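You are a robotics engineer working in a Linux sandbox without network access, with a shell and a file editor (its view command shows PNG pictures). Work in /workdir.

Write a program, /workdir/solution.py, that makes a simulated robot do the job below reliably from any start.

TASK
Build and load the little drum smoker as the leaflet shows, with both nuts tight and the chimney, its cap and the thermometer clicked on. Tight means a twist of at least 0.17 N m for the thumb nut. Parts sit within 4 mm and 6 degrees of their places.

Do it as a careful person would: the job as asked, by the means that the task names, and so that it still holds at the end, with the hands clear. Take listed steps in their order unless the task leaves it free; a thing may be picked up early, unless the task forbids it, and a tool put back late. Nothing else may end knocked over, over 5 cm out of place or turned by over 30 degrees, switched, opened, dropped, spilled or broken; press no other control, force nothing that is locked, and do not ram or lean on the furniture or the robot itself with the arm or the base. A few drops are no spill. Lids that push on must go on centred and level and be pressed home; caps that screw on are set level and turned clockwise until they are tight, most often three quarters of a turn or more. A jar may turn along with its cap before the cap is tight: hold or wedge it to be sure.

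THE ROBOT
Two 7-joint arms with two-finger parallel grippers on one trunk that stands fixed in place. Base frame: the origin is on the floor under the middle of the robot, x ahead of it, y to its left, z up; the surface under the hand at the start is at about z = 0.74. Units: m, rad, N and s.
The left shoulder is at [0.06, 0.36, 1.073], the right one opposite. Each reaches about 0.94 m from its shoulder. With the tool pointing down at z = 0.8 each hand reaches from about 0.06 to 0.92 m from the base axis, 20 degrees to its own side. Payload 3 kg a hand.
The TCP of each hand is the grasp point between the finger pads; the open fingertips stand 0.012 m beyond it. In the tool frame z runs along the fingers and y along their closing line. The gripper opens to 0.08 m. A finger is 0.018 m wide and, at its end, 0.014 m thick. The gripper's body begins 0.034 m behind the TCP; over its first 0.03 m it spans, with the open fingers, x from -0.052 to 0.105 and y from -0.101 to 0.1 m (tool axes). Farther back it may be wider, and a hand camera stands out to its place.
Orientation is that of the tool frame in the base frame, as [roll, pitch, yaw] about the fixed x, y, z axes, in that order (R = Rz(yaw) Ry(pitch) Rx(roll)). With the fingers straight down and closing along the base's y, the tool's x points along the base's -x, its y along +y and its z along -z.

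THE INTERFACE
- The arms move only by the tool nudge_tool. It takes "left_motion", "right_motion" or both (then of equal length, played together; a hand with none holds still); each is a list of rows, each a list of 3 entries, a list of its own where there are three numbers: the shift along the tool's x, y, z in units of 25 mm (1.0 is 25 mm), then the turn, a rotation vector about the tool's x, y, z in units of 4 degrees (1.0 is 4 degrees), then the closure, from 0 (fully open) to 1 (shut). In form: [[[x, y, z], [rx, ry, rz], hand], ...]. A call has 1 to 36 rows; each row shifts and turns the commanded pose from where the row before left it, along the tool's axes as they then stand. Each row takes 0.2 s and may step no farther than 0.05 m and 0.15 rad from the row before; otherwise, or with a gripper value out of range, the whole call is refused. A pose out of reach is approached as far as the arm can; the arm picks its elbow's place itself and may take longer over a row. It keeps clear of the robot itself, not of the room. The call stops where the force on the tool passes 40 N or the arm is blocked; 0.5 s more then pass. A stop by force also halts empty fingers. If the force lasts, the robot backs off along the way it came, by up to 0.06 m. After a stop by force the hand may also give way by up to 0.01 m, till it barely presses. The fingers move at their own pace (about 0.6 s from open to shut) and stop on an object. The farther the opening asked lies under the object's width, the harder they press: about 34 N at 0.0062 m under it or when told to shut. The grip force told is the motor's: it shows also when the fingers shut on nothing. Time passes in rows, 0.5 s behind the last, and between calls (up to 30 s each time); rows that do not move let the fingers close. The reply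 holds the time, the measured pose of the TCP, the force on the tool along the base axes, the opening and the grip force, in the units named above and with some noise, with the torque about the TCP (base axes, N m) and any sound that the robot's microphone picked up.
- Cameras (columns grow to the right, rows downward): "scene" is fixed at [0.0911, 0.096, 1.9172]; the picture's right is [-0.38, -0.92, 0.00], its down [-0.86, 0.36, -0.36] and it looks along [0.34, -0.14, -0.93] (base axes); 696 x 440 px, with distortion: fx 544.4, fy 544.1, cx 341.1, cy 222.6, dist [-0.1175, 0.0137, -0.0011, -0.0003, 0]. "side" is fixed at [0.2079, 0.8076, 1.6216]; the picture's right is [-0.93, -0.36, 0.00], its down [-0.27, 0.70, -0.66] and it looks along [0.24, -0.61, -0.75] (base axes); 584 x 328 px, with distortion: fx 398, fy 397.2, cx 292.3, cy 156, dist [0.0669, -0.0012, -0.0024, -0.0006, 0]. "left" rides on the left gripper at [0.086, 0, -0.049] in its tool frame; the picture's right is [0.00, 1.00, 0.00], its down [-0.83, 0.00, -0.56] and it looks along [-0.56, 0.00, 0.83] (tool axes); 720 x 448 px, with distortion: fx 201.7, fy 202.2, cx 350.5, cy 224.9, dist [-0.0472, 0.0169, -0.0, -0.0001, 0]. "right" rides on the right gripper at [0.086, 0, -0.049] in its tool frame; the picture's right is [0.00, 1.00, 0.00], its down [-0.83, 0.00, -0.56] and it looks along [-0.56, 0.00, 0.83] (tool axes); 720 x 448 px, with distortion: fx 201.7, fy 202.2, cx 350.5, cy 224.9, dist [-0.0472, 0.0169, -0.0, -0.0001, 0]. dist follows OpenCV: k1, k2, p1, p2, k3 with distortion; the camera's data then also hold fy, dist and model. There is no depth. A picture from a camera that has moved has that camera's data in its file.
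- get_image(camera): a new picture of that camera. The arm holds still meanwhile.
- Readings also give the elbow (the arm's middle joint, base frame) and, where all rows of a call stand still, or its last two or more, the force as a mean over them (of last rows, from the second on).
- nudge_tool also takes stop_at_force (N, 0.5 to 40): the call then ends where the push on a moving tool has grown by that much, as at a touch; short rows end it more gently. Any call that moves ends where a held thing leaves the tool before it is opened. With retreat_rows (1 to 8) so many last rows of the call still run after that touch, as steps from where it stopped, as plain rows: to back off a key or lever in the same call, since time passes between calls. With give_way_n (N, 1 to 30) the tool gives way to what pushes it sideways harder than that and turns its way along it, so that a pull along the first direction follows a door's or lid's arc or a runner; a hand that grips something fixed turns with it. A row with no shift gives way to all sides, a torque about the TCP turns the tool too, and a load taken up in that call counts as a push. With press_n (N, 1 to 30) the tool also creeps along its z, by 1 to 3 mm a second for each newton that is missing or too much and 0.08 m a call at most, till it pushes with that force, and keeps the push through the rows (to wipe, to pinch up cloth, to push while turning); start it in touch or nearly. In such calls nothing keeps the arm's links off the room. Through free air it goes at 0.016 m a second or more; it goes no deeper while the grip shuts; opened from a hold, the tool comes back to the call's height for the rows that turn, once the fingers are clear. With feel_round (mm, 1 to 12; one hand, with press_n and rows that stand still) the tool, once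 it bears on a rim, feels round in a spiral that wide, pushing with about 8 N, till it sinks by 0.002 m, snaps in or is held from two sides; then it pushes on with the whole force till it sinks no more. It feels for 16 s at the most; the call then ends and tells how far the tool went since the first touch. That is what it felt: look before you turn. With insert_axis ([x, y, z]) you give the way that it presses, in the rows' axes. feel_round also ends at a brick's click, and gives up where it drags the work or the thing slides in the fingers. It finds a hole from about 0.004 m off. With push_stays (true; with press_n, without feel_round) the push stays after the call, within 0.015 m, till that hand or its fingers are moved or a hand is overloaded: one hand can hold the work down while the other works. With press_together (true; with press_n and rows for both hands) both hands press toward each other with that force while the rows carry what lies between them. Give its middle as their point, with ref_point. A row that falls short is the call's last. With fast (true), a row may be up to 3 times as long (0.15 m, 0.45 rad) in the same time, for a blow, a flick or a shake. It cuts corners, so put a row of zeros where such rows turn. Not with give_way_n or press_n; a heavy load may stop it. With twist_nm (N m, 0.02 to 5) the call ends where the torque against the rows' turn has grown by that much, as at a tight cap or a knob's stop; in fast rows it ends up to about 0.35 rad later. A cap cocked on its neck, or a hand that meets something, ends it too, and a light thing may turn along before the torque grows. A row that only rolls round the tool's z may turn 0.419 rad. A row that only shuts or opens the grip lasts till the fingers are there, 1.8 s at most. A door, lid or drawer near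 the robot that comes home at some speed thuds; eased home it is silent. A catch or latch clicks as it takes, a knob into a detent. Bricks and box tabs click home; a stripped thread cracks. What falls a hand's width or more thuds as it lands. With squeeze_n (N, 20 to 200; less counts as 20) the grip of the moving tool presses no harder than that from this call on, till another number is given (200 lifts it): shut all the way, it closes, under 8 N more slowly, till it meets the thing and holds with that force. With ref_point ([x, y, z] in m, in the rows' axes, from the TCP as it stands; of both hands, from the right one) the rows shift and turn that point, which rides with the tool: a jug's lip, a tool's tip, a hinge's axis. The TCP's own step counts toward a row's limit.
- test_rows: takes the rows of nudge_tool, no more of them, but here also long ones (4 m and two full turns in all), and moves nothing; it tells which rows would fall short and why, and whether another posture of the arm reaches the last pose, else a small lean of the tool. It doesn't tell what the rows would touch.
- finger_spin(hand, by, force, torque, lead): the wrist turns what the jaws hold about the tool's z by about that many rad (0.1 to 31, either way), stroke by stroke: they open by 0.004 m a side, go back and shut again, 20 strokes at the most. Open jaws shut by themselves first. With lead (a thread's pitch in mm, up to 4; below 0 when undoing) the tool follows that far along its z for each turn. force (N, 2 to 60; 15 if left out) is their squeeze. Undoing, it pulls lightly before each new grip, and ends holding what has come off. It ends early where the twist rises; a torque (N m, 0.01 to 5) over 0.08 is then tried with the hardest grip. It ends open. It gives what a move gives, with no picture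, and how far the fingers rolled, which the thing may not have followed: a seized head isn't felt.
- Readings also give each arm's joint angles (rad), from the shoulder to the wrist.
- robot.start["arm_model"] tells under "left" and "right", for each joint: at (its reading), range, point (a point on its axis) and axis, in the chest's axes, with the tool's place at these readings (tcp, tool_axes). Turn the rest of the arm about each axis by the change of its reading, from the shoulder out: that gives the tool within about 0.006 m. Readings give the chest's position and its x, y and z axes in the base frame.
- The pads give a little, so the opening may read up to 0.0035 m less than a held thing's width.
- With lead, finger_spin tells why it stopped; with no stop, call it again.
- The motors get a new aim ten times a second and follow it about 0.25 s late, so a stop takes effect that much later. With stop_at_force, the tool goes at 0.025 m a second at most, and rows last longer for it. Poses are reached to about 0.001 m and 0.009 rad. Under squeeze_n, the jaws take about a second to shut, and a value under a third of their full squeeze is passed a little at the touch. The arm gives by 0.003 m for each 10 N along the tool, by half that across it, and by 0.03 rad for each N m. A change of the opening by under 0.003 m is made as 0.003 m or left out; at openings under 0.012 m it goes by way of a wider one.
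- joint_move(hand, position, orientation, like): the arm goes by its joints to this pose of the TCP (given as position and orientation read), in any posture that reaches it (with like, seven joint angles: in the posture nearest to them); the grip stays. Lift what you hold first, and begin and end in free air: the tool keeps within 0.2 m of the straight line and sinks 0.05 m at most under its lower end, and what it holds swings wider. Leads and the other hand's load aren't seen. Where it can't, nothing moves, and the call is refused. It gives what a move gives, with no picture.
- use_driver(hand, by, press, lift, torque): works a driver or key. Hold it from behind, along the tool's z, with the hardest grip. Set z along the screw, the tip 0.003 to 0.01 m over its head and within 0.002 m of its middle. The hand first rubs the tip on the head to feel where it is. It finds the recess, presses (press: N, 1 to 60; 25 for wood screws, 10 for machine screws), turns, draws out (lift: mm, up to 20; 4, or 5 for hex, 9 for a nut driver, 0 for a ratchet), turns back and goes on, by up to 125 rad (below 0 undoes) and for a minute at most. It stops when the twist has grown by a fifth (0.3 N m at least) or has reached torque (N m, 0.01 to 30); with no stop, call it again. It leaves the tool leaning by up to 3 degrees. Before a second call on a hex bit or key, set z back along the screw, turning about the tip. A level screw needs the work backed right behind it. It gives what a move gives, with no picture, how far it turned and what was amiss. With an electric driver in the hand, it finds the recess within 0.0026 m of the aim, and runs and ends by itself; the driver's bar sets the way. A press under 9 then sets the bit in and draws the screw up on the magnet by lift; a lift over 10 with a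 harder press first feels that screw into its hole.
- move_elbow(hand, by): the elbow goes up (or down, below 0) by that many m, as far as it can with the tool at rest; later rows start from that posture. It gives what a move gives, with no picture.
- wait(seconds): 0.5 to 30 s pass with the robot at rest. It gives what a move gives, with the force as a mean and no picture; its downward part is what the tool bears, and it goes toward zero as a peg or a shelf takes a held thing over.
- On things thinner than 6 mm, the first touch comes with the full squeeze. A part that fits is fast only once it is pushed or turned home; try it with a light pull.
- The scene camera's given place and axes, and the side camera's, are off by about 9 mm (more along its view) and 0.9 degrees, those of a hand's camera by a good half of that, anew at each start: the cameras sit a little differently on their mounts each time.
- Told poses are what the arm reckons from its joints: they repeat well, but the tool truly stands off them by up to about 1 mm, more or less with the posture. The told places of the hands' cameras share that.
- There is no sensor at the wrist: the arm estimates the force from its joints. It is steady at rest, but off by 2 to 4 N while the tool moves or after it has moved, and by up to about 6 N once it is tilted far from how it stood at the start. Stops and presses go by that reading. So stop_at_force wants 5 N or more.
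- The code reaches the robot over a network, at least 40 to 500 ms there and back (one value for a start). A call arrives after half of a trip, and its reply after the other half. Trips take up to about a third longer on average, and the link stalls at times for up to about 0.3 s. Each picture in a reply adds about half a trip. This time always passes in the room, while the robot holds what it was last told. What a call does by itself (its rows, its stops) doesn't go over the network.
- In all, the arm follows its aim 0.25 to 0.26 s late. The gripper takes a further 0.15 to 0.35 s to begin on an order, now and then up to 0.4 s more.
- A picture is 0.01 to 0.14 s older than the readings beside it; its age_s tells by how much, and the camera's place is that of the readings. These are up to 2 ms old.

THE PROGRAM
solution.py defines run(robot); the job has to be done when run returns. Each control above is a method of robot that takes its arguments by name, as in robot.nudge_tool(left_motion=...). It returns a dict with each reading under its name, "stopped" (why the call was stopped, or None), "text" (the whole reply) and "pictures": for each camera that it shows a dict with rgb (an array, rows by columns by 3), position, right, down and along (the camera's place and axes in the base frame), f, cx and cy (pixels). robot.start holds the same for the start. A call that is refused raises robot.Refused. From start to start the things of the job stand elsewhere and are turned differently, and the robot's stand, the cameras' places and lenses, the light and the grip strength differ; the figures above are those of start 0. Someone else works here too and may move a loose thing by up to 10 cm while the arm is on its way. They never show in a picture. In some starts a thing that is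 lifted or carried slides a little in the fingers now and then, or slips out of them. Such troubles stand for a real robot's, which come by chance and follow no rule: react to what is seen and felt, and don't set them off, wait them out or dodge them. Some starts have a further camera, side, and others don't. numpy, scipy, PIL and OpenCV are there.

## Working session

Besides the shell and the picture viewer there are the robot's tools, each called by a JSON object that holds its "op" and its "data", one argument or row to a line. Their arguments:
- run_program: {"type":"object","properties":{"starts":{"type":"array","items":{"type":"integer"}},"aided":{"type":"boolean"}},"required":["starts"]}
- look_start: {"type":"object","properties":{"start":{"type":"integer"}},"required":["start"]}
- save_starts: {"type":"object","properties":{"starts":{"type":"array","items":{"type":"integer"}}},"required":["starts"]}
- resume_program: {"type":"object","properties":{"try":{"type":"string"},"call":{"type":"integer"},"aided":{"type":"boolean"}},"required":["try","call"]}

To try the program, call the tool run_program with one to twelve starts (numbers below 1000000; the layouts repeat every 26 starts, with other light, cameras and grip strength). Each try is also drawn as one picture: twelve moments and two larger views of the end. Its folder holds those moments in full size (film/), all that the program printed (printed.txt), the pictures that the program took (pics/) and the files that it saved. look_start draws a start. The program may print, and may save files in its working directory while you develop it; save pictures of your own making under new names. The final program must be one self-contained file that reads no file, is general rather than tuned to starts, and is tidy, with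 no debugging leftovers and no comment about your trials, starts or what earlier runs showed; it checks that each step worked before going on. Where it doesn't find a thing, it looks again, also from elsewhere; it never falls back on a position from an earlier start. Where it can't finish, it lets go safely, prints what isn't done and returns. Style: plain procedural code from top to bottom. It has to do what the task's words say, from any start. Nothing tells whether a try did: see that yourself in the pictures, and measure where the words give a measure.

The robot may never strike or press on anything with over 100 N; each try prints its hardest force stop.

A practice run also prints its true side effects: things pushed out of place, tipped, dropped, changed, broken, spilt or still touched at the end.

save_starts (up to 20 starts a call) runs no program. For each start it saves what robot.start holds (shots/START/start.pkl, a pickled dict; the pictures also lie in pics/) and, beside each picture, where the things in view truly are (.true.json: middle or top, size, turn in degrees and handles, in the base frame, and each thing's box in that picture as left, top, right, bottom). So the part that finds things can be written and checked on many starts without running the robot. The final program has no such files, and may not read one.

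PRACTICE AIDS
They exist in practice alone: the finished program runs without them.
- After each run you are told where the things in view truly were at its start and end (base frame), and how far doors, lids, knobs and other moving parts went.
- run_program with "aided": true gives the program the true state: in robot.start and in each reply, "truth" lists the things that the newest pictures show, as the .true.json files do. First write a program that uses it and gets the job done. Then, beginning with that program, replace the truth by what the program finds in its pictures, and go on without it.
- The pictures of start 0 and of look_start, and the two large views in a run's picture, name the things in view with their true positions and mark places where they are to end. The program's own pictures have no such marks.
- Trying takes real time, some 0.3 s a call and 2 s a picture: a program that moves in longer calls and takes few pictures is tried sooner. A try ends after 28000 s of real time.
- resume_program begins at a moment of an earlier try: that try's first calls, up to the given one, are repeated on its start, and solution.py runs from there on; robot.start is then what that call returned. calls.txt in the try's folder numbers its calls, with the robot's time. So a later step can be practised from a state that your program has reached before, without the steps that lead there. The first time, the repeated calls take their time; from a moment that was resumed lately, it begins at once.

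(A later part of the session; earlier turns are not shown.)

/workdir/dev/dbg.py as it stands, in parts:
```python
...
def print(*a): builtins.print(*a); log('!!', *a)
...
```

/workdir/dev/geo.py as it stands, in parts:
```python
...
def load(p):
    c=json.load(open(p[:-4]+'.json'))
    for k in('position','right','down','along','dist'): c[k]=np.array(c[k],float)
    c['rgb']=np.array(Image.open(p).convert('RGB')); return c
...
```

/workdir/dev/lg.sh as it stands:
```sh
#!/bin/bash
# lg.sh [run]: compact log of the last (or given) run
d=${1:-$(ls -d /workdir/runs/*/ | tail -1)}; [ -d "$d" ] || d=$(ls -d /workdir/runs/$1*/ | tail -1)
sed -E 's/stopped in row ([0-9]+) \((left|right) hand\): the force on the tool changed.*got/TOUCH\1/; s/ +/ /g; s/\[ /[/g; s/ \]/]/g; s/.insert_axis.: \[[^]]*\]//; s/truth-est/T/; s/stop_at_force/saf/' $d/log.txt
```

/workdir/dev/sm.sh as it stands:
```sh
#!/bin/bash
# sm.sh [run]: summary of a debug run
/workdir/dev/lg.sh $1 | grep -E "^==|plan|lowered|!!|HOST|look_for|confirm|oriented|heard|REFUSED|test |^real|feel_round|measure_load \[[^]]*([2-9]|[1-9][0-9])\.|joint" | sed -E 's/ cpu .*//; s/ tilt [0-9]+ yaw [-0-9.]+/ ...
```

```bash
cd /workdir; dev/sm.sh 035 | cut -c1-1500; dev/lg.sh 035 | sed -n '/== 18/,$p' | grep -v " pic " | cut -c1-220 | head -70
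```

```text
0 :
1 basket: | plan [394.1 -177.7 0.5] l0.1 y18.6 s0.68 T[-0.7 -0.1 -0.4] right [0. 0. 17.] pitch 0 |!! Trying again: practice drop. | look_for basket ['basket [394.2 -178.7 0.3] l0.2 y18.3 s0.74 T[-0.8 -0.1 -0.3]'] | plan [394.2 -178.7 0.3] l0.2 y18.3 s0.74 T[-0.8 -0.1 -0.3] right [0. 0. 18.] pitch 8 | lowered 0.9 | confirm [0.4 0.2 0.2 -0.1 -0.1 -0.1] s0.71 T[-0.5 -0.5 -0.3]
2 chunk: |67 test left hand would fall short: row 5, 6, 7, 8 (row 5: joint 1 at its end (1 is at the shoulder); short by 0.107 m and 0.0 rad; another posture of the arm reaches the last po |68 test left hand would fall short: row 5, 6, 7, 8 (row 5: joint 1 at its end (1 is at the shoulder); short by 0.107 m and 0.0 rad; another posture of the arm reaches the last po |69 test left hand would fall short: row 5, 6, 7, 8 (row 5: joint 1 at its end (1 is at the shoulder); short by 0.107 m and 0.0 rad; another posture of the arm reaches the last po |70 test left hand would fall short: row 5, 6, 7, 8 (row 5: joint 1 at its end (1 is at the shoulder); short by 0.107 m and 0.0 rad; another posture of the arm reaches the last po | plan [199.4 -248.6 0.1] l0.3 y-90.0 s0.65 T[-0.9 0.2 -0.] right [0. 0. 29.] pitch 0 |!! Trying again: practice drop. | look_for chunk ['chunk [199.9 -247.7 0.3] l0.1 y-90.0 s0.75 T[-0.9 -0.4 -0.2]'] |87 test left hand would fall short: row 5, 6, 7, 8 (row 5: the arm would meet the other arm; short by 0.111 m and 0.0 rad; another posture of the arm reaches the last pose) |88 test left hand would fall short: row 5, 6, 7, 8 (row 5: the arm would meet the other arm; short by 0.111 m and 0.0 rad; another posture of the arm reaches the last pose) |89 test left hand would fall short: row 5, 6, 7, 8 (row 5: the arm would meet the other arm; short by 0.111 m and 0.0 rad; another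 posture of the arm reaches the last pose) |90 test left hand would fall short: row 5, 6, 7
3 briquette: | plan [171.7 40.5 -0.6] l0.0 y-90.0 s0.97 T[-1.1 -0.4 1.1] right [0. 0. 27.] pitch 0 |!! Trying again: practice drop. | look_for briquette ['briquette [205.3 -132.6 -0.5] l0.0 y-90.0 s1.00 T[-1. 0.1 0.7]', 'briquette [223.4 -62.5 -0.2] l0.0 y-90.0 s0.97 T[-1.1 0.2 0.5]', 'briquette [242.1 98.6 -0.2] l0.4 y-9 | plan [172.8 40. 1.1] l0.0 y-90.0 s0.98 T[-0.6 0.6 -0.6] right [0. 0. 27.] pitch 0 | lowered 0.8 | confirm [-0.4 0.2 0.2 -0.1 -0.2 -0.] s0.71 T[-0.4 -0. -0.2]
7 drum: | plan [-393.2 20.1 0.6] l0.2 y155.7 s0.76 T[-0.1 -0.3 -0.3] left [0. 73.8 106.] pitch 0 |!! Trying again: practice drop. | look_for drum [] | look_for drum [] | look_for drum [] | look_for drum ['drum [-397.6 22.4 0.3] l0.1 y155.1 s0.77 T[-0.2 0.3 -0.]'] | plan [-397.6 22.4 0.3] l0.1 y155.1 s0.77 T[-0.2 0.3 -0.] left [0. 73.8 106.] pitch 0 | measure_load [-0. -0. 3.2 0.1 -0.1 -0.5] drum [-0.5 -1.9 97.8] l0.5 y90.3 s0.49 T[-1.4 -0.5 1.8] | lowered -2.6 | confirm [-0.3 -0.3 -0. 0. -0.2 0.] s0.66 T[-1.2 -1.1 0.]
8 nut: | plan [60. -204.6 0.1] l0.0 y-90.0 s0.78 T[-1. -0.3 -0.2] left [-4. 0. 21.5] pitch 15 |!! Trying again: practice drop. | look_for nut ['nut [156.6 -17.7 -0.5] l0.0 y-90.0 s0.79 T[-0.9 -0.6 0.8]', 'nut [60.1 -203.5 -0.8] l0.0 y-90.0 s0.72 T[-1.1 -0.1 0.7]'] | plan [60.1 -203.5 -0.8] l0.0 y-90.0 s0.72 T[-1.1 -0.1 0.7] left [-4. 0. 21.5] pitch 15 | lowered -0.5 | confirm [0.1 0.2 -0.1 -0.1 0. 0.] s0.44 T[-0.3 0.9 0.2] |!! The nuts bear 9.00 and 9.00 N m.
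11 rod: | plan [-64.9 -150.5 14.2] l90.0 y-90.4 s0.75 T[-1.2 -0.2 1.1] left [-9. 0. -20.] pitch 90 |!! Trying again: practice drop. | look_for rod ['rod [-64.9 -205.2 14.1] l90.0 y87.5 s0.74 T[-1.5 -0.2 1.]', 'rod [-64.7 -149.3 14.2] l90.0 y89.2 s0.78 T[-1.4 0. 1.1]'] | plan [-64.7 -149.3 14.2] l90.0 y89.2 s0.78 T[-1.4 0. 1.1] right [-9. 0. 20.] pitch 90 | lowered 0.6 | confirm [-0.4 -0. -0. -0. 0. -0.2] s0.64 T[-0.8 0.2 0.9]
12 rod: | plan [-64.9 -205.2 14.1] l90.0 y87.5 s0.74 T[-1.5 -0.2 1.] right [-9. 0. 0.] pitch 90 | lowered -0.4 | confirm [0.1 -0. -0. 0. 0. -0.1] s0.64 T[-1.3 1. 0.8]
13 hanger: | plan [-205.3 -0.4 99.9] l0.0 y-0.1 s0.62 T[-0.5 -0.4 -0.6] left [0. 0. 15.] pitch 0 |!! Trying again: practice drop. | look_for hanger ['hanger [-205.2 -80.1 99.7] l0.1 y0.0 s0.70 T[-0.9 -0.4 -0.5]', 'hanger [-205.5 -40.1 99.7] l0.1 y0.2 s0.69 T[-0.9 -0.7 -0.6]', 'hanger [-205.2 39.5 99.6] l0.0 y0.4 s0.53 T | plan [-205.2 39.5 99.6] l0.0 y0.4 s0.53 T[-0.5 -0.3 -0.3] left [0. 0. 15.] pitch 0 | lowered 1.6 | confirm [-0.5 0.6 3.3 -0.1 -0.8 0.2] s0.64 T[-0.8 -0.9 -1.7]
14 hanger: | plan [-205.5 -40.1 99.7] l0.1 y0.2 s0.69 T[-0.9 -0.7 -0.6] left [0. 0. 15.] pitch 0 | lowered 0.4 | confirm [0.1 1.9 5.3 -0.2 -0.1 -0.1] s0.67 T[-0.1 -2.5 -3.6] | confirm [0. -0.4 0.4 0.1 -0.1 -0.1] s0.63 T[-0.1 -0.4 1.3]
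17 lid: | plan [381.5 81.4 -0.1] l7.7 y160.5 s0.63 T[-0.9 0.2 0.4] right [0. 0. 57.] pitch 0 |!! Trying again: practice drop. | look_for lid ['lid [380.6 81. -0.7] l7.0 y160.4 s0.72 T[-0. 0.2 0.9]'] | plan [380.6 81. -0.7] l7.0 y160.4 s0.72 T[-0. 0.2 0.9] right [0. 0. 57.] pitch 0 | lowered 0.6 | confirm [-0.1 0.1 0. -0. -0.1 0.] s0.79 T[-0. 0.6 0.9]
18 thermometer: | plan [-161.8 -202.2 -0.5] l0.0 y-90.0 s0.80 right [0. 0. 34.5] pitch 12 |!! Trying again: practice drop. | look_for thermometer ['thermometer [-169. -197.8 0.8] l57.0 y-166.2 s0.58 '] | plan [-169. -197.8 0.8] l57.0 y-166.2 s0.58 right [-2. 0. 33.] pitch 35 |!! Trying again: the thermometer is not where it was. | look_for thermometer ['thermometer [-164.2 -196.2 0.4] l57.7 y-166.2 s0.64 '] |341 test left hand would fall short: row 5, 6, 7, 8, 9 (row 5: the arm would meet the robot's body; short by 0.001 m and 0.14 rad; another posture of the arm reaches the last pose |342 test left hand would fall short: row 5, 6, 7, 8, 9 (row 5: the arm would meet the robot's body; short by 0.001 m and 0.14 rad; another posture of the arm reaches the last pose |343 test left hand would fall short: row 5, 6, 7, 8, 9, 10 (row 5: the arm would meet the robot's body; short by 0.001 m and 0.07 rad; another posture of the arm reaches the last  |344 test left hand would fall short: row 5, 6, 7, 8, 9, 10 (row 5: the arm would meet the robot's body; short by 0.001 m and 0.07 rad; another posture of the arm reaches the last  |345 test left hand would fall short: row 6, 7, 8, 9, 10 (row 6: the arm would meet the robot's body; short by 0.006 m and 0.75 rad; another posture of the arm reaches the last pos |346 test left hand would fall short: row 6, 7, 8, 9, 10 (row 6: the arm would meet the robot's body; short by 0.006 m and 0.75 rad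; another posture of the arm reaches the last pos |34
19 chimney: | oriented chimney [321. -66.9 15.4] l90.1 y-91.5 s0.59 [0. 1. -0.] | plan [321. -66.9 15.4] l90.1 y-91.5 s0.59 STOPOVER right [-4.5 0. 24.] pitch 90 |!! Trying again: practice drop. | look_for chimney ['chimney [274.7 -64.7 15.3] l90.0 y87.4 s0.48 '] |384 t854/8 r nudge 17 {'fast': True} [299.4 -63.3 149.5] y-84 l10.9 F [-0.1 2.6 1.8] Mz0.03 gap 79.7/0 q3 2.8 {'right hand out of reach, approached as far as the arm can': 'row 13 (row 13: j | oriented chimney [321.8 -66. 16.4] l90.0 y-90.9 s0.66 [0. 1. -0.] |388 test right hand would fall short: row 7 (row 7: joint 4 at its end (1 is at the shoulder); short by 0.036 m and 0.0 rad; another posture of the arm reaches the last pose) | plan [321.8 -66. 16.4] l90.0 y-90.9 s0.66 STOPOVER right [-4.5 0. 24.] pitch 90 |396 t878/5 r nudge 6 [274.6 -213.9 44.2] y-45 l0.5 F [0.8 0.6 1.] Mz-0.18 gap 37.1/0 q3 0.4 {'right hand out of reach, approached as far as the arm can': 'row 4 (row 4: joint 4 at its end (1 |397 test right hand would fall short: row 1, 2, 3, 4, 5, 6, 7, 8, 9, 10, 11 (row 1: joint 4 at its end (1 is at the shoulder); short by 0.036 m and 0.0 rad; another posture of the |398 test right hand would fall short: row 1, 2, 3, 4, 5, 6, 7, 8, 9, 10, 11 (row 1: joint 4 at its end (1 is at the shoulder); short by 0.036 m and 0.0 rad; another posture of the |399 test right hand would fall short: row 1, 2, 3, 4, 5, 6, 7, 8, 9, 10 (row 1: joint 4 at its end (1 is at the shoulder); short by 0.036 m and 0.0 rad; another po
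20 cap:
== 18 install thermometer
 plan thermometer [-161.8 -202.2 -0.5] l0.0 y-90.0 s0.80 right [0. 0. 34.5] pitch 12 cpu 2.6
315 t721/3 r nudge 14 {'fast': True} [-161.9 -202.6 95.] y75 l11.9 F [-0.5 2.1 0.1] Mz-0.09 gap 47.0/0 q3 2.1 
 take [0.3 0.2 0.2 -0.1 0.1 -0.] thermometer [-162. -201.9 -0.3] l0.1 y75.0 s0.64 
317 t725/4 r nudge 14 {'saf': 9} [-162.9 -202.1 33.3] y75 l11.9 F [-0.3 1.2 2.2] Mz-0.02 gap 47.0/0 q3 2.2 
318 t727/3 r nudge 1 [-163.1 -202.5 33.3] y75 l12.0 F [0.1 0.9 1.9] Mz-0.09 gap 34.7/23 q3 2.2 
319 t728/2 r nudge 2 [-162.5 -202.2 99.3] y75 l12.0 F [1.1 1.3 0.5] Mz-0.21 gap 34.7/24 q3 2.0 
320 t729/3 r nudge 1 [-162.6 -202.1 99.] y75 l12.0 F [1.1 1.2 0.8] Mz-0.18 gap 44.8/0 q3 2.1 
321 t730/5 r nudge 1 [-162.2 -202. 129.2] y75 l12.2 F [0. 1.1 1.4] Mz-0.20 gap 0.0/19 q3 2.0 
!! Trying again: practice drop.
322 t733/2 r nudge 6 [-162.5 -202.8 193.8] y75 l12.3 F [-0.2 1.2 0.] Mz-0.15 gap 43.2/0 q3 1.9 
323 t737/4 r nudge 18 {'fast': True} [576.2 -116.6 351.2] y0 l0.2 F [0.3 0.7 -0.3] Mz-0.13 gap 43.2/0 q3 0.5 
324 t740/3 l nudge 13 {'fast': True} [-158.2 -197.1 150.] y-89 l12.2 F [-0.4 -1. -0.8] Mz-0.07 gap 79.9/0 q3 -1.3 
326 t743/2 l nudge 9 {'fast': True} [-157.4 -196.3 149.6] y-30 l11.9 F [-0.4 -0.8 -1.4] Mz-0.11 gap 79.9/0 q3 -1.4 
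328 t746/3 l nudge 9 {'fast': True} [-158.2 -195.9 149.4] y31 l11.9 F [0.1 -0.6 -1.6] Mz-0.09 gap 79.9/0 q3 -1.4 
 look_for thermometer ['thermometer [-169. -197.8 0.8] l57.0 y-166.2 s0.58 ']
330 t754/6 l nudge 12 {'fast': True} [-468.4 -119.1 346.6] y0 l0.3 F [-1.4 -1.3 -1.5] Mz0.00 gap 79.9/0 q3 -1.0 
 plan thermometer [-169. -197.8 0.8] l57.0 y-166.2 s0.58 right [-2. 0. 33.] pitch 35 cpu 2.0
332 t759/5 r nudge 21 {'fast': True} [-162.6 -219.9 79.3] y194 l22.1 F [-0.2 1.3 1.4] Mz-0.19 gap 47.2/0 q3 2.4 
 take [3.2 -4.9 -0. -0. 0. -0.9] thermometer [-164.1 -194.6 0.8] l57.0 y-167.1 s0.28 
!! Trying again: the thermometer is not where it was.
334 t765/5 r nudge 21 {'fast': True} [576.5 -120.5 350.4] y-0 l0.2 F [0.3 1.6 1.3] Mz0.00 gap 47.2/0 q3 0.4 
335 t768/3 l nudge 13 {'fast': True} [-155.1 -198.1 150.] y-90 l12.2 F [-2.1 -2.1 -0.9] Mz-0.09 gap 79.9/0 q3 -1.3 
337 t771/2 l nudge 9 {'fast': True} [-156.9 -197.2 148.7] y-30 l11.8 F [-0.4 -0.6 -1.1] Mz-0.07 gap 79.9/0 q3 -1.4 
339 t774/2 l nudge 9 {'fast': True} [-156.3 -197.4 149.6] y30 l11.8 F [-0.7 -1.2 -0.2] Mz0.03 gap 79.9/0 q3 -1.4 
 look_for thermometer ['thermometer [-164.2 -196.2 0.4] l57.7 y-166.2 s0.64 ']
341 test left hand would fall short: row 5, 6, 7, 8, 9 (row 5: the arm would meet the robot's body; short by 0.001 m and 0.14 rad; another posture of the arm reaches the last pose
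342 test left hand would fall short: row 5, 6, 7, 8, 9 (row 5: the arm would meet the robot's body; short by 0.001 m and 0.14 rad; another posture of the arm reaches the last pose
343 test left hand would fall short: row 5, 6, 7, 8, 9, 10 (row 5: the arm would meet the robot's body; short by 0.001 m and 0.07 rad; another posture of the arm reaches the last 
344 test left hand would fall short: row 5, 6, 7, 8, 9, 10 (row 5: the arm would meet the robot's body; short by 0.001 m and 0.07 rad; another posture of the arm reaches the last 
345 test left hand would fall short: row 6, 7, 8, 9, 10 (row 6: the arm would meet the robot's body; short by 0.006 m and 0.75 rad; another posture of the arm reaches the last pos
346 test left hand would fall short: row 6, 7, 8, 9, 10 (row 6: the arm would meet the robot's body; short by 0.006 m and 0.75 rad; another posture of the arm reaches the last pos
347 test left hand would fall short: row 6, 7, 8, 9, 10 (row 6: the arm would meet the robot's body; short by 0.005 m and 0.663 rad; another posture of the arm reaches the last po
348 test left hand would fall short: row 6, 7, 8, 9, 10 (row 6: the arm would meet the robot's body; short by 0.005 m and 0.663 rad; another posture of the arm reaches the last po
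349 test left hand would fall short: row 6, 7, 8 (row 6: the arm would meet the robot's body; short by 0.002 m and 0.279 rad; another posture of the arm reaches the last pose)
350 test left hand would fall short: row 6, 7, 8 (row 6: the arm would meet the robot's body; short by 0.002 m and 0.279 rad; another posture of the arm reaches the last pose)
351 t781/3 l nudge 12 {'fast': True} [-467.9 -118.9 346.7] y0 l0.2 F [-0.5 -1.2 -0.6] Mz0.02 gap 79.9/0 q3 -1.0 
 plan thermometer [-164.2 -196.2 0.4] l57.7 y-166.2 s0.64 right [-2. 0. 33.] pitch 45 cpu 1.9
353 t787/4 r nudge 20 {'fast': True} [-160.8 -223.2 77.2] y179 l15.2 F [0.7 1.9 1.4] Mz0.04 gap 47.2/0 q3 0.8 
 take [0.1 0. -0.1 -0. 0. -0.] thermometer [-164.3 -196.1 0.4] l57.6 y166.3 s0.54 
355 t790/3 r nudge 13 {'saf': 9} [-161.7 -223. 20.6] y179 l14.8 F [0.9 3.1 1.6] Mz-0.11 gap 47.2/0 q3 0.7 
356 t792/3 r nudge 1 [-161.6 -223.3 20.2] y179 l14.8 F [0.5 2.8 1.5] Mz-0.10 gap 34.9/24 q3 0.7 
357 t796/9 r nudge 19 [-42.6 1.7 288.5] y134 l45.5 F [-0.6 3.4 2.2] Mz0.15 gap 34.9/24 q3 1.3 
 measure_load [0. 0. -0.2 0. -0. 0.] thermometer [-43.9 0.5 254.7] l0.1 y134.5 s0.39 
 follow [0.1 0.2 0.5 0. 0. -0.] lid [1.4 0.1 182.1] l0.1 y-90.5 s0.59 T[-0.1 0.4 0.5] tilt 0 yaw -90.0
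359 t798/5 r nudge 2 [-43.4 2. 279.] y135 l45.2 F [-1. 2.7 0.6] Mz0.21 gap 34.9/24 q3 1.2 
360 t800/9 r nudge 10 {'saf': 6} [-43.1 2. 265.] y134 l45.1 F [0.4 2.3 -0.8] Mz0.14 gap 34.9/24 q3 1.2 TOUCH8 
 lowered 10.4
361 t802/6 r nudge 5 {'press_n': 15} [-43.3 2. 258.6] y134 l45.3 F [-2.3 0.6 12.7] Mz0.22 gap 34.9/24 q3 1.2 
362 t804/7 r nudge 5 {'press_n': 22} [-43.5 2.2 254.6] y134 l45.4 F [-2.9 -0.4 21.4] Mz0.35 gap 34.9/24 q3 1.2 {'heard': 'snap'}
363 t806/4 r nudge 6 [-42.6 1.9 311.6] y134 l45.3 F [0. 3.6 2.5] Mz0.04 gap 42.8/0 q3 1.3 
 confirm [0.1 0.3 0.4 -0.2 -0. 0.] thermometer [-44.8 0.6 221.6] l0.1 y-90.5 s0.55 
## saved 18 at call 364 real 1258 cpu 203
== 19 install chimney
365 t813/8 r nudge 23 {'fast': True} [299.7 -66. 63.2] y-89 l12.1 F [-1.3 1.1 0.5] Mz0.01 gap 79.9/0 q3 1.9 
367 t818/4 r nudge 17 {'fast': True} [298.8 -65.9 62.4] y89 l12.1 F [-0.4 1.1 1.3] Mz-0.03 gap 79.9/0 q3 2.5 
 oriented chimney [321. -66.9 15.4] l90.1 y-91.5 s0.59 [0. 1. -0.]
 plan chimney [321. -66.9 15.4] l90.1 y-91.5 s0.59 STOPOVER right [-4.5 0. 24.] pitch 90 cpu 2.6
370 t823/2 r nudge 6 {'fast': True} [297.2 -66.7 80.] y89 l0.2 F [0.2 2.2 2.3] Mz-0.15 gap 40.9/0 q3 2.2 
 take [0. -0.3 -0.2 -0. 0. -0.1] chimney [321.3 -66.9 15.2] l90.1 y-91.5 s0.64 
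372 t827/4 r nudge 14 {'saf': 9} [297.8 -65.6 19.6] y89 l0.1 F [0.4 1.3 1.2] Mz0.00 gap 40.9/0 q3 2.5 
373 t828/3 r nudge 1 [297.8 -65.6 19.7] y89 l0.1 F [-0.4 1.7 1.4] Mz0.01 gap 28.1/24 q3 2.5 
374 t829/3 r nudge 2 [296.8 -65.4 84.9] y89 l0.1 F [0.5 3. -0.2] Mz-0.07 gap 28.1/24 q3 2.1 
375 t830/2 r nudge 1 [297.3 -65.6 84.7] y89 l0.1 F [0.5 2.1 0.7] Mz-0.10 gap 39.1/0 q3 2.1 
376 t832/2 r nudge 1 [296.8 -65.9 114.4] y89 l0.1 F [-0.2 1.8 1.2] Mz0.02 gap 0.0/19 q3 1.8 
!! Trying again: practice drop.
377 t834/3 r nudge 6 [296.8 -66. 179.3] y89 l0.4 F [-0.3 2.5 0.] Mz-0.08 gap 37.1/0 q3 2.0 
378 t838/4 r nudge 14 {'fast': True} [297. -66. 150.7] y-43 l11.9 F [1.3 2.6 1.] Mz-0.06 gap 79.7/0 q3 2.2 
380 t841/3 r nudge 9 {'fast': True} [295.3 -65.8 149.8] y17 l12.3 F [0.5 1.7 0.6] Mz0.10 gap 79.7/0 q3 2.1 
382 t844/2 r nudge 9 {'fast': True} [297.2 -66.4 150.3] y77 l11.8 F [-0.3 1.8 0.6] Mz0.08 gap 79.7/0 q3 2.2 
```

View /workdir/runs/035_start31/film.png

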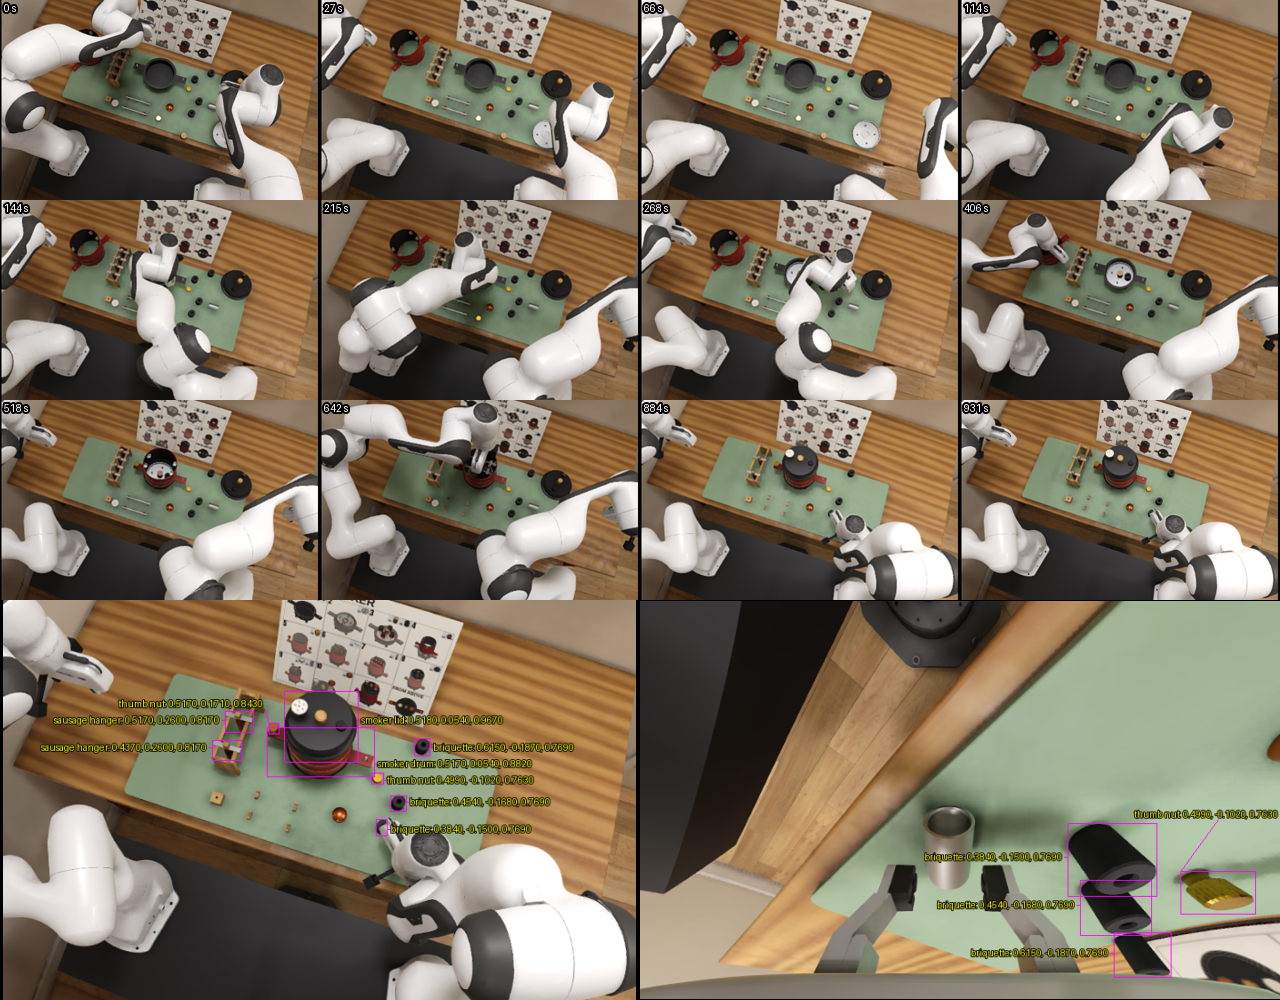

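```bash
cd /workdir; for r in runs/0{1,2,3}*/log.txt; do echo -n "$(echo $r | cut -c6-16): "; for h in l r; do grep -E "^[0-9]+ t[0-9/]+ $h " $r | grep -o "gap [1-9][0-9.]*/[1-9][0-9]*" | awk -F/ '{print $2}' | sort -n | awk '{a[NR]=$1}END{printf "%s ",a[int(NR/2)+1]}'; done; echo -n "; "; done; echo; dev/lg.sh 035 | sed -n '/== 19/,$p' | grep -v " pic " | sed -n '17,36p' | cut -c1-420; python - <<'E'
import pickle
st=pickle.load(open('/workdir/shots/5/start.pkl','rb'))
print([k for k in st]); print(st['arm_model']['right'])
E
```

```text
012_start0/:   ; 013_start0/:  34 ; 014_start0/: 34 34 ; 015_start0/:  34 ; 016_start0/: 34  ; 017_start0/: 33  ; 018_start0/: 34  ; 019_start0/: 34  ; 020_start0/: 34  ; 021_start0/: 34  ; 022_start0/: 34  ; 023_start0/: 34 34 ; 024_start0/: 34  ; 025_start0/: 34 34 ; 026_start0/: 34 34 ; 027_start0/: 34 34 ; 028_start0/: 34 34 ; 029_start29: 31 31 ; 030_start37: 32 32 ; 031_start37: 32 32 ; 032_start38: 31 31 ; 033_start50:  34 ; 034_start50: 34 34 ; 035_start31: 24 24 ; 
382 t844/2 r nudge 9 {'fast': True} [297.2 -66.4 150.3] y77 l11.8 F [-0.3 1.8 0.6] Mz0.08 gap 79.7/0 q3 2.2 
 look_for chimney ['chimney [274.7 -64.7 15.3] l90.0 y87.4 s0.48 ']
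384 t854/8 r nudge 17 {'fast': True} [299.4 -63.3 149.5] y-84 l10.9 F [-0.1 2.6 1.8] Mz0.03 gap 79.7/0 q3 2.8 {'right hand out of reach, approached as far as the arm can': 'row 13 (row 13: joint 3, 7 at its end (1 is at the shoulder); short by 0.002 m and 0.07 rad)'}
386 t859/3 r nudge 17 {'fast': True} [299.3 -66. 64.] y89 l12.1 F [1.1 2.6 1.2] Mz-0.07 gap 79.7/0 q3 1.0 
 oriented chimney [321.8 -66. 16.4] l90.0 y-90.9 s0.66 [0. 1. -0.]
388 test right hand would fall short: row 7 (row 7: joint 4 at its end (1 is at the shoulder); short by 0.036 m and 0.0 rad; another posture of the arm reaches the last pose)
 plan chimney [321.8 -66. 16.4] l90.0 y-90.9 s0.66 STOPOVER right [-4.5 0. 24.] pitch 90 cpu 3.2
390 t865/2 r nudge 6 {'fast': True} [297.4 -65.4 80.2] y88 l0.1 F [-0.2 1.4 0.2] Mz-0.01 gap 40.9/0 q3 1.1 
 take [0.1 -0. -0. -0. 0. -0.1] chimney [321.8 -66. 16.4] l90.1 y-91.2 s0.61 
392 t869/4 r nudge 13 {'saf': 9} [298.4 -65.2 21.5] y88 l0.2 F [0.6 1.2 0.9] Mz0.19 gap 40.9/0 q3 0.7 
393 t870/3 r nudge 1 [298.2 -65.2 21.4] y88 l0.3 F [0.8 0.1 1.3] Mz0.07 gap 28.1/24 q3 0.7 
394 t875/11 r nudge 20 [275.5 -213.9 38.6] y-45 l0.5 F [-0.4 0.6 0.7] Mz-0.07 gap 28.1/24 q3 0.2 
395 t877/5 r nudge 6 {'saf': 6} [274.8 -214.4 20.5] y-45 l0.5 F [0.6 -0.7 4.8] Mz0.07 gap 28.1/24 q3 -0.2 TOUCH6 
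396 t878/5 r nudge 6 [274.6 -213.9 44.2] y-45 l0.5 F [0.8 0.6 1.] Mz-0.18 gap 37.1/0 q3 0.4 {'right hand out of reach, approached as far as the arm can': 'row 4 (row 4: joint 4 at its end (1 is at the shoulder); short by 0.006 m and 0.0 rad)'}
397 test right hand would fall short: row 1, 2, 3, 4, 5, 6, 7, 8, 9, 10, 11 (row 1: joint 4 at its end (1 is at the shoulder); short by 0.036 m and 0.0 rad; another posture of the
398 test right hand would fall short: row 1, 2, 3, 4, 5, 6, 7, 8, 9, 10, 11 (row 1: joint 4 at its end (1 is at the shoulder); short by 0.036 m and 0.0 rad; another posture of the
399 test right hand would fall short: row 1, 2, 3, 4, 5, 6, 7, 8, 9, 10 (row 1: joint 4 at its end (1 is at the shoulder); short by 0.036 m and 0.0 rad; another posture of the arm
400 test right hand would fall short: row 1, 2, 3, 4, 5, 6, 7, 8, 9, 10 (row 1: joint 4 at its end (1 is at the shoulder); short by 0.036 m and 0.0 rad; another posture of the arm
401 test right hand would fall short: row 1, 2, 3, 4, 5, 6, 7, 8, 9, 10, 11 (row 1: joint 4 at its end (1 is at the shoulder); short by 0.036 m and 0.0 rad; another posture of the
402 test right hand would fall short: row 1, 2, 3, 4, 5, 6, 7, 8, 9, 10, 11, 12 (row 1: joint 4 at its end (1 is at the shoulder); short by 0.036 m and 0.0 rad; another posture of
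['stopped', 'text', 'clock', 'left_position', 'left_orientation', 'left_wrist_force', 'left_torque', 'left_finger_gap', 'left_finger_force', 'left_joint angles', 'left_elbow', 'right_position', 'right_orientation', 'right_wrist_force', 'right_torque', 'right_finger_gap', 'right_finger_force', 'right_joint angles', 'right_elbow', 'chest position', 'chest axes', 'pictures', 'arm_model']
{'at': [-0.03246, -0.05184, 0.00192, 2.14344, 0.00157, 1.04964, -0.03037], 'range': [[-2.86234, 2.86234], [-1.72788, 1.72788], [-2.86234, 2.86234], [0.10472, 3.03687], [-2.86234, 2.86234], [-0.57596, 3.12414], [-3.64774, 2.07694]], 'point': [[0.06, -0.36, 0.0], [0.06, -0.36, 0.0], [0.0436, -0.3595, 0.3156], [0.126, -0.362, 0.3199], [0.4999, -0.3734, 0.2004], [0.4999, -0.3734, 0.2004], [0.588, -0.376, 0.0934]], 'axis': [[0.0, 0.0, 1.0], [0.0324, 0.9995, 0.0], [-0.0518, 0.0017, 0.9987], [0.0305, 0.9995, -0.0001], [0.867, -0.0265, -0.4975], [0.0313, 0.9995, 0.0013], [0.0005, 0.0013, -1.0]], 'slides': [False, False, False, False, False, False, False], 'tcp': [0.588, -0.3759, -0.0066], 'tool_axes': [[-1.0, 0.0009, -0.0005], [0.0009, 1.0, 0.0013], [0.0005, 0.0013, -1.0]]}
```

```bash
cd /workdir; for r in 027 034; do dev/lg.sh $r | sed -n '/== 10/,/== 11/p' | grep -E "twist|nuts|nudge" | tail -52 | sed -E 's/\{.fast.: True\}//; s/array//g; s/q3.*//' | cut -c1-130 | awk 'NR<=22 || /twist|nuts/'; done; ls dev/src_old; grep -l twist runs/0{1,2}*/printed.txt runs/0{1,2}*/log.txt
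```

```text
162 t472/22 r nudge 18  [121.2 -1.6 96.2] y73 l19.0 F [-1.4 -3. 3.1] Mz0.20 gap 24.0/33 
 nuts (([617., -61., 837.]), 115.0) (([618., 171., 837.]), -167.0)
163 t480/40 l nudge 26  [-118.1 0.6 95.] y-98 l19.3 F [6.2 3.6 0.1] Mz0.15 gap 24.1/34 
163 t480/40 r nudge 26  [118.5 0.1 94.6] y82 l18.5 F [-3.8 -0.6 0.3] Mz0.36 gap 24.1/34 
 nuts (([617., -61., 837.]), 115.0) (([617., 171., 837.]), -168.0)
164 t482/7 l nudge 1 [-117.8 -0.6 94.9] y-98 l19.3 F [1. 3.3 0.4] Mz0.02 gap 33.1/0 
164 t482/7 r nudge 1 [119.1 1.2 94.8] y81 l18.5 F [-0.3 -0.2 -0.6] Mz0.02 gap 33.1/0 
 twist {'l': 0.12, 'r': 0.34}
165 t490/31 l nudge 26  [-119. 1. 95.1] y-98 l18.8 F [6.4 1.9 -0.7] Mz0.19 gap 24.1/34 
165 t490/31 r nudge 26  [120.1 -1.1 95.8] y82 l19.1 F [-6.1 -2.2 2.5] Mz0.31 gap 24.1/34 
 nuts (([616., -61., 837.]), 113.0) (([618., 171., 837.]), -170.0)
166 t492/10 l nudge 1 [-118. 0.2 95.1] y-98 l18.7 F [2.1 1.2 -0.6] Mz-0.08 gap 33.1/0 
166 t492/10 r nudge 1 [120.1 -0.9 95.8] y82 l19.1 F [-1. 0.1 -1.] Mz0.03 gap 33.1/0 
 twist {'l': 0.26, 'r': 0.27}
167 t499/29 l nudge 26  [-119.2 0.9 95.9] y-98 l19.1 F [4.8 1. -0.1] Mz0.12 gap 24.1/34 
167 t499/29 r nudge 26  [119.7 -0.8 95.6] y82 l19.1 F [-4.4 -3.6 0.8] Mz0.29 gap 24.1/34 
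 nuts (([617., -61., 837.]), 112.0) (([618., 171., 837.]), -171.0)
168 t502/11 l nudge 1 [-118.4 0.4 94.8] y-98 l19.1 F [2.6 1. -0.6] Mz-0.03 gap 33.1/0 
168 t502/11 r nudge 1 [119.7 -0.8 95.6] y81 l19.1 F [-1.1 -0.7 -1.4] Mz0.02 gap 33.1/0 
 twist {'l': 0.14, 'r': 0.27}
169 t510/25 l nudge 26  [-118.9 0.8 96.5] y-98 l19.0 F [6.4 2.2 0.8] Mz0.12 gap 24.0/34 
169 t510/25 r nudge 26  [120.2 -0.2 95.8] y82 l18.9 F [-6.3 -1.8 1.9] Mz0.30 gap 24.0/34 
 nuts (([617., -61., 837.]), 111.0) (([618., 171., 837.]), -172.0)
 twist {'l': 0.22, 'r': 0.27}
 nuts (([617., -61., 837.]), 110.0) (([617., 171., 837.]), -173.0)
 twist {'l': 0.2, 'r': 0.19}
 nuts (([617., -61., 837.]), 110.0) (([617., 171., 837.]), -174.0)
 twist {'l': 0.25, 'r': 0.34}
 nuts (([616., -61., 837.]), 109.0) (([617., 171., 837.]), -175.0)
 twist {'l': 0.23, 'r': 0.29}
 nuts (([616., -61., 837.]), 108.0) (([617., 171., 837.]), -176.0)
 twist {'l': 0.27, 'r': 0.29}
206 t658/16 r nudge 18  [119. -4.4 94.4] y79 l19.0 F [-4.3 -4.6 -0.2] Mz0.37 gap 24.1/34 
 nuts (([713., -110., 837.]), 145.0) (([717., 122., 837.]), 57.0)
207 t666/29 l nudge 26  [-117.6 -0.9 99.2] y-99 l19.4 F [1.8 3.2 2.5] Mz-0.07 gap 23.9/34 
207 t666/29 r nudge 26  [115.1 -3.2 93.5] y81 l18.9 F [-7.2 0.3 -0.4] Mz0.14 gap 24.1/34 
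 nuts (([714., -110., 837.]), 145.0) (([716., 122., 837.]), 56.0)
208 t668/7 l nudge 1 [-117.2 -1.3 98.6] y-99 l19.4 F [-1.6 0.5 -1.] Mz-0.07 gap 33.0/0 
208 t668/7 r nudge 1 [115.1 -3.1 93.5] y81 l18.9 F [-1. 1.5 -2.] Mz-0.07 gap 33.0/0 
 twist {'l': -0.01, 'r': 0.21}
209 t676/20 l nudge 26  [-116.5 -0.9 99.7] y-99 l19.1 F [-1.1 2.1 0.1] Mz0.09 gap 23.9/34 
209 t676/20 r nudge 26  [117.7 -3.7 94.4] y81 l18.7 F [-2.4 -1.3 0.6] Mz0.28 gap 23.9/34 
 nuts (([713., -110., 837.]), 144.0) (([716., 122., 837.]), 55.0)
210 t677/4 l nudge 1 [-116.4 -1.2 99.2] y-99 l18.8 F [-1.2 0.7 0.5] Mz0.06 gap 33.0/0 
210 t677/4 r nudge 1 [116.9 -2.6 93.9] y81 l18.7 F [0.4 0.8 -1.1] Mz0.08 gap 33.0/0 
 twist {'l': 0.03, 'r': 0.19}
211 t684/29 l nudge 26  [-116.9 -1.4 99.6] y-99 l19.0 F [-0.9 -0.1 1.] Mz0.14 gap 23.9/34 
211 t684/29 r nudge 26  [116.7 -4.2 93.7] y81 l19.3 F [-5. -2. 0.7] Mz0.32 gap 23.9/34 
 nuts (([713., -110., 837.]), 143.0) (([716., 122., 837.]), 54.0)
212 t686/5 l nudge 1 [-116.8 -1.5 99.3] y-99 l19.0 F [-1.1 -0.4 -0.6] Mz-0.04 gap 33.0/0 
212 t686/5 r nudge 1 [116.6 -3.3 94.5] y81 l19.3 F [-0.8 -1. 0.7] Mz0.01 gap 33.0/0 
 twist {'l': 0.18, 'r': 0.3}
213 t693/30 l nudge 26  [-116.7 -1.2 99.5] y-99 l19.0 F [-1. 2.4 -0.1] Mz0.27 gap 23.9/34 
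213 t693/30 r nudge 26  [117.1 -4.5 93.2] y81 l18.9 F [-4.5 0.9 -0.9] Mz0.25 gap 23.9/34 
 nuts (([712., -110., 837.]), 142.0) (([716., 122., 837.]), 53.0)
 twist {'l': 0.09, 'r': 0.2}
 nuts (([712., -110., 837.]), 142.0) (([715., 122., 837.]), 53.0)
 twist {'l': 0.22, 'r': 0.28}
 nuts (([713., -110., 837.]), 141.0) (([715., 122., 837.]), 52.0)
 twist {'l': 0.16, 'r': 0.26}
 nuts (([712., -110., 837.]), 140.0) (([716., 122., 837.]), 51.0)
 twist {'l': 0.25, 'r': 0.26}
 nuts (([713., -110., 837.]), 140.0) (([716., 122., 837.]), 50.0)
 twist {'l': 0.18, 'r': 0.24}
a_geom.py
b_parts.py
c_motion.py
d_see.py
e_calib.py
f_find.py
g_plan.py
h_handle.py
i_survey.py
runs/015_start0/log.txt
runs/016_start0/log.txt
runs/018_start0/log.txt
runs/027_start0/log.txt
```

```bash
cd /workdir; for r in 018 019 020 021 022 023 024; do echo "== $r"; head -c 1500 runs/$r*/printed.txt; tail -25 runs/$r*/solution.py | head -0; wc -l runs/$r*/log.txt; done; sed -n '/# -* dev/,$p' runs/021*/solution.py | tail -40
```

```text
== 018
103 runs/018_start0/log.txt
== 019
96 runs/019_start0/log.txt
== 020
144 runs/020_start0/log.txt
== 021
103 runs/021_start0/log.txt
== 022
Traceback (most recent call last):
  File "solution.py", line 1116, in run
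    put(part_of('rod'), drum, shift(0, y, 102) @ LYING, [(0, -y * 0.4, 27), (0, -y * 0.4, 11), (0, 0, 11)])
    ~~~^^^^^^^^^^^^^^^^^^^^^^^^^^^^^^^^^^^^^^^^^^^^^^^^^^^^^^^^^^^^^^^^^^^^^^^^^^^^^^^^^^^^^^^^^^^^^^^^^^^^
  File "solution.py", line 1090, in put
    hand, grip, T, leave = workable(cands)
    ^^^^^^^^^^^^^^^^^^^^
TypeError: cannot unpack non-iterable NoneType object
38 runs/022_start0/log.txt
== 023
186 runs/023_start0/log.txt
== 024
Traceback (most recent call last):
  File "solution.py", line 1125, in run
    ch = put(ch, dict(pose=spots[0]), np.eye(4), 5); save('stood')
  File "solution.py", line 1093, in put
    take(hand, part, grip, T)
    ~~~~^^^^^^^^^^^^^^^^^^^^^
  File "solution.py", line 956, in take
    travel(hand, raised(T, 60))
    ~~~~~~^^^^^^^^^^^^^^^^^^^^^
  File "solution.py", line 911, in travel
    return move(hand, *ends, goal)
  File "solution.py", line 369, in move
    raise Trouble(f'the {hand} hand fell short')
<run_path>.Trouble: the left hand fell short
53 runs/024_start0/log.txt
            opts = {a: b for a, b in k.items() if 'motion' not in a}
            rel = apply(inv(smoker[h]), T[:3, 3]) if h in smoker else T[:3, 3]
            log(DEV['n'], 't%.0f' % out['clock'], h[0], name[:5], len(k.get(h + '_motion', [])), opts or '', rel, 'y%.0f l%.1f' % (wrist_yaw(h, T), 180 - lean(T)),
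                'F', np.array(out[h + '_wrist_force']), 'Mz%.2f' % out[h + '_torque'][2], 'gap %.1f/%.0f' % (gap(h), out[h + '_finger_force']), out['stopped'] or '', extra or '')
            return out
        return f
STATE = 'bias opening mount fixed world smoker loads'.split()
def save(name):
    pickle.dump(({k: globals()[k] for k in STATE}, DEV['n']), open(f'state_{name}.pkl', 'wb')); log('## saved', name, 'at call', DEV['n'])
def restore(path):
    st, DEV['n'] = pickle.load(open(path, 'rb'))
    for k, v in st.items():
        globals()[k].clear(); (globals()[k].extend if isinstance(v, list) else globals()[k].update)(v)
def true_near(part):
    c = centre(part); ts = [t for t in DEV.get('truth', []) if part['kind'] in t['name'].split()]
    if not ts: return ''
    t = min(ts, key=lambda t: np.linalg.norm(np.array(t['centre']) * 1000 - c))
    return 'truth-est %s tilt %s yaw %s' % (np.array(t['centre']) * 1000 - c, t['tilt'], t['yaw'])
def show(part): return '%s %s l%.1f y%.1f s%.2f %s' % (part['kind'], apply(inv(fixed['base']['pose']), part['pose'][:3, 3]), lean(part['pose']), heading(part['pose'][:3, 0]), part.get('support', 0), true_near(part))
def begin(robot, path=None):
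    now['robot'] = Spy(robot); now['reading'] = robot.start; DEV['truth'] = robot.start.get('truth', [])
    if path: restore(path)

def tr(n): return [t['yaw'] for t in DEV['truth'] if n in t['name'] and t['centre'][2] > 0.8]
def run(robot):
    begin(robot, '/workdir/runs/017_start0/state_stopped.pkl')
    base = world[0]; S = base['pose']; hand = 'left'
    A = S @ shift(-118.5, 0.5, 73)
    for name, G, width, sw, count in (('run', (-6, 26.5, 14.5), 0, 30, 4), ('weak', (-6, 22, 12.5), 22.3, 10, 16), ('weak2', (-6, 22, 12.5), 21, 10, 6), ('full', (-6, 22, 12.5), 0, 10, 10), ('undo', (-6, 22, 12.5), 0, -10, 8)):
        G = pointing((G[0], 0, G[1]), 0, G[2]); ms = []
        for k in range(count):
            motion, last = [], tool(hand)
            for w, yaws in (32, [-sw]), (32, np.linspace(-sw, sw, 9)[1:]), (width, [sw]), (width, np.linspace(sw, -sw, 9)[1:]):
                opening[hand] = w; poses = [A @ spin(yaw) @ G for yaw in yaws]
                if k == 0 and not motion: set_opening(hand, 32); move(hand, poses[0], step=3); last = tool(hand)
                motion += rows(hand, poses, last); last = poses[-1]
            r = call('nudge_tool', left_motion=motion)
            M = np.array(r['left_torque']) + np.cross(tool(hand)[:3, 3] - A[:3, 3], r['left_wrist_force']) / 1000
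            look(hand); ms.append('%d:%.2f' % (tr('nut')[0] - tr('drum')[0], M[2]))
        log('>>', name, r['left_finger_force'], *ms)
```

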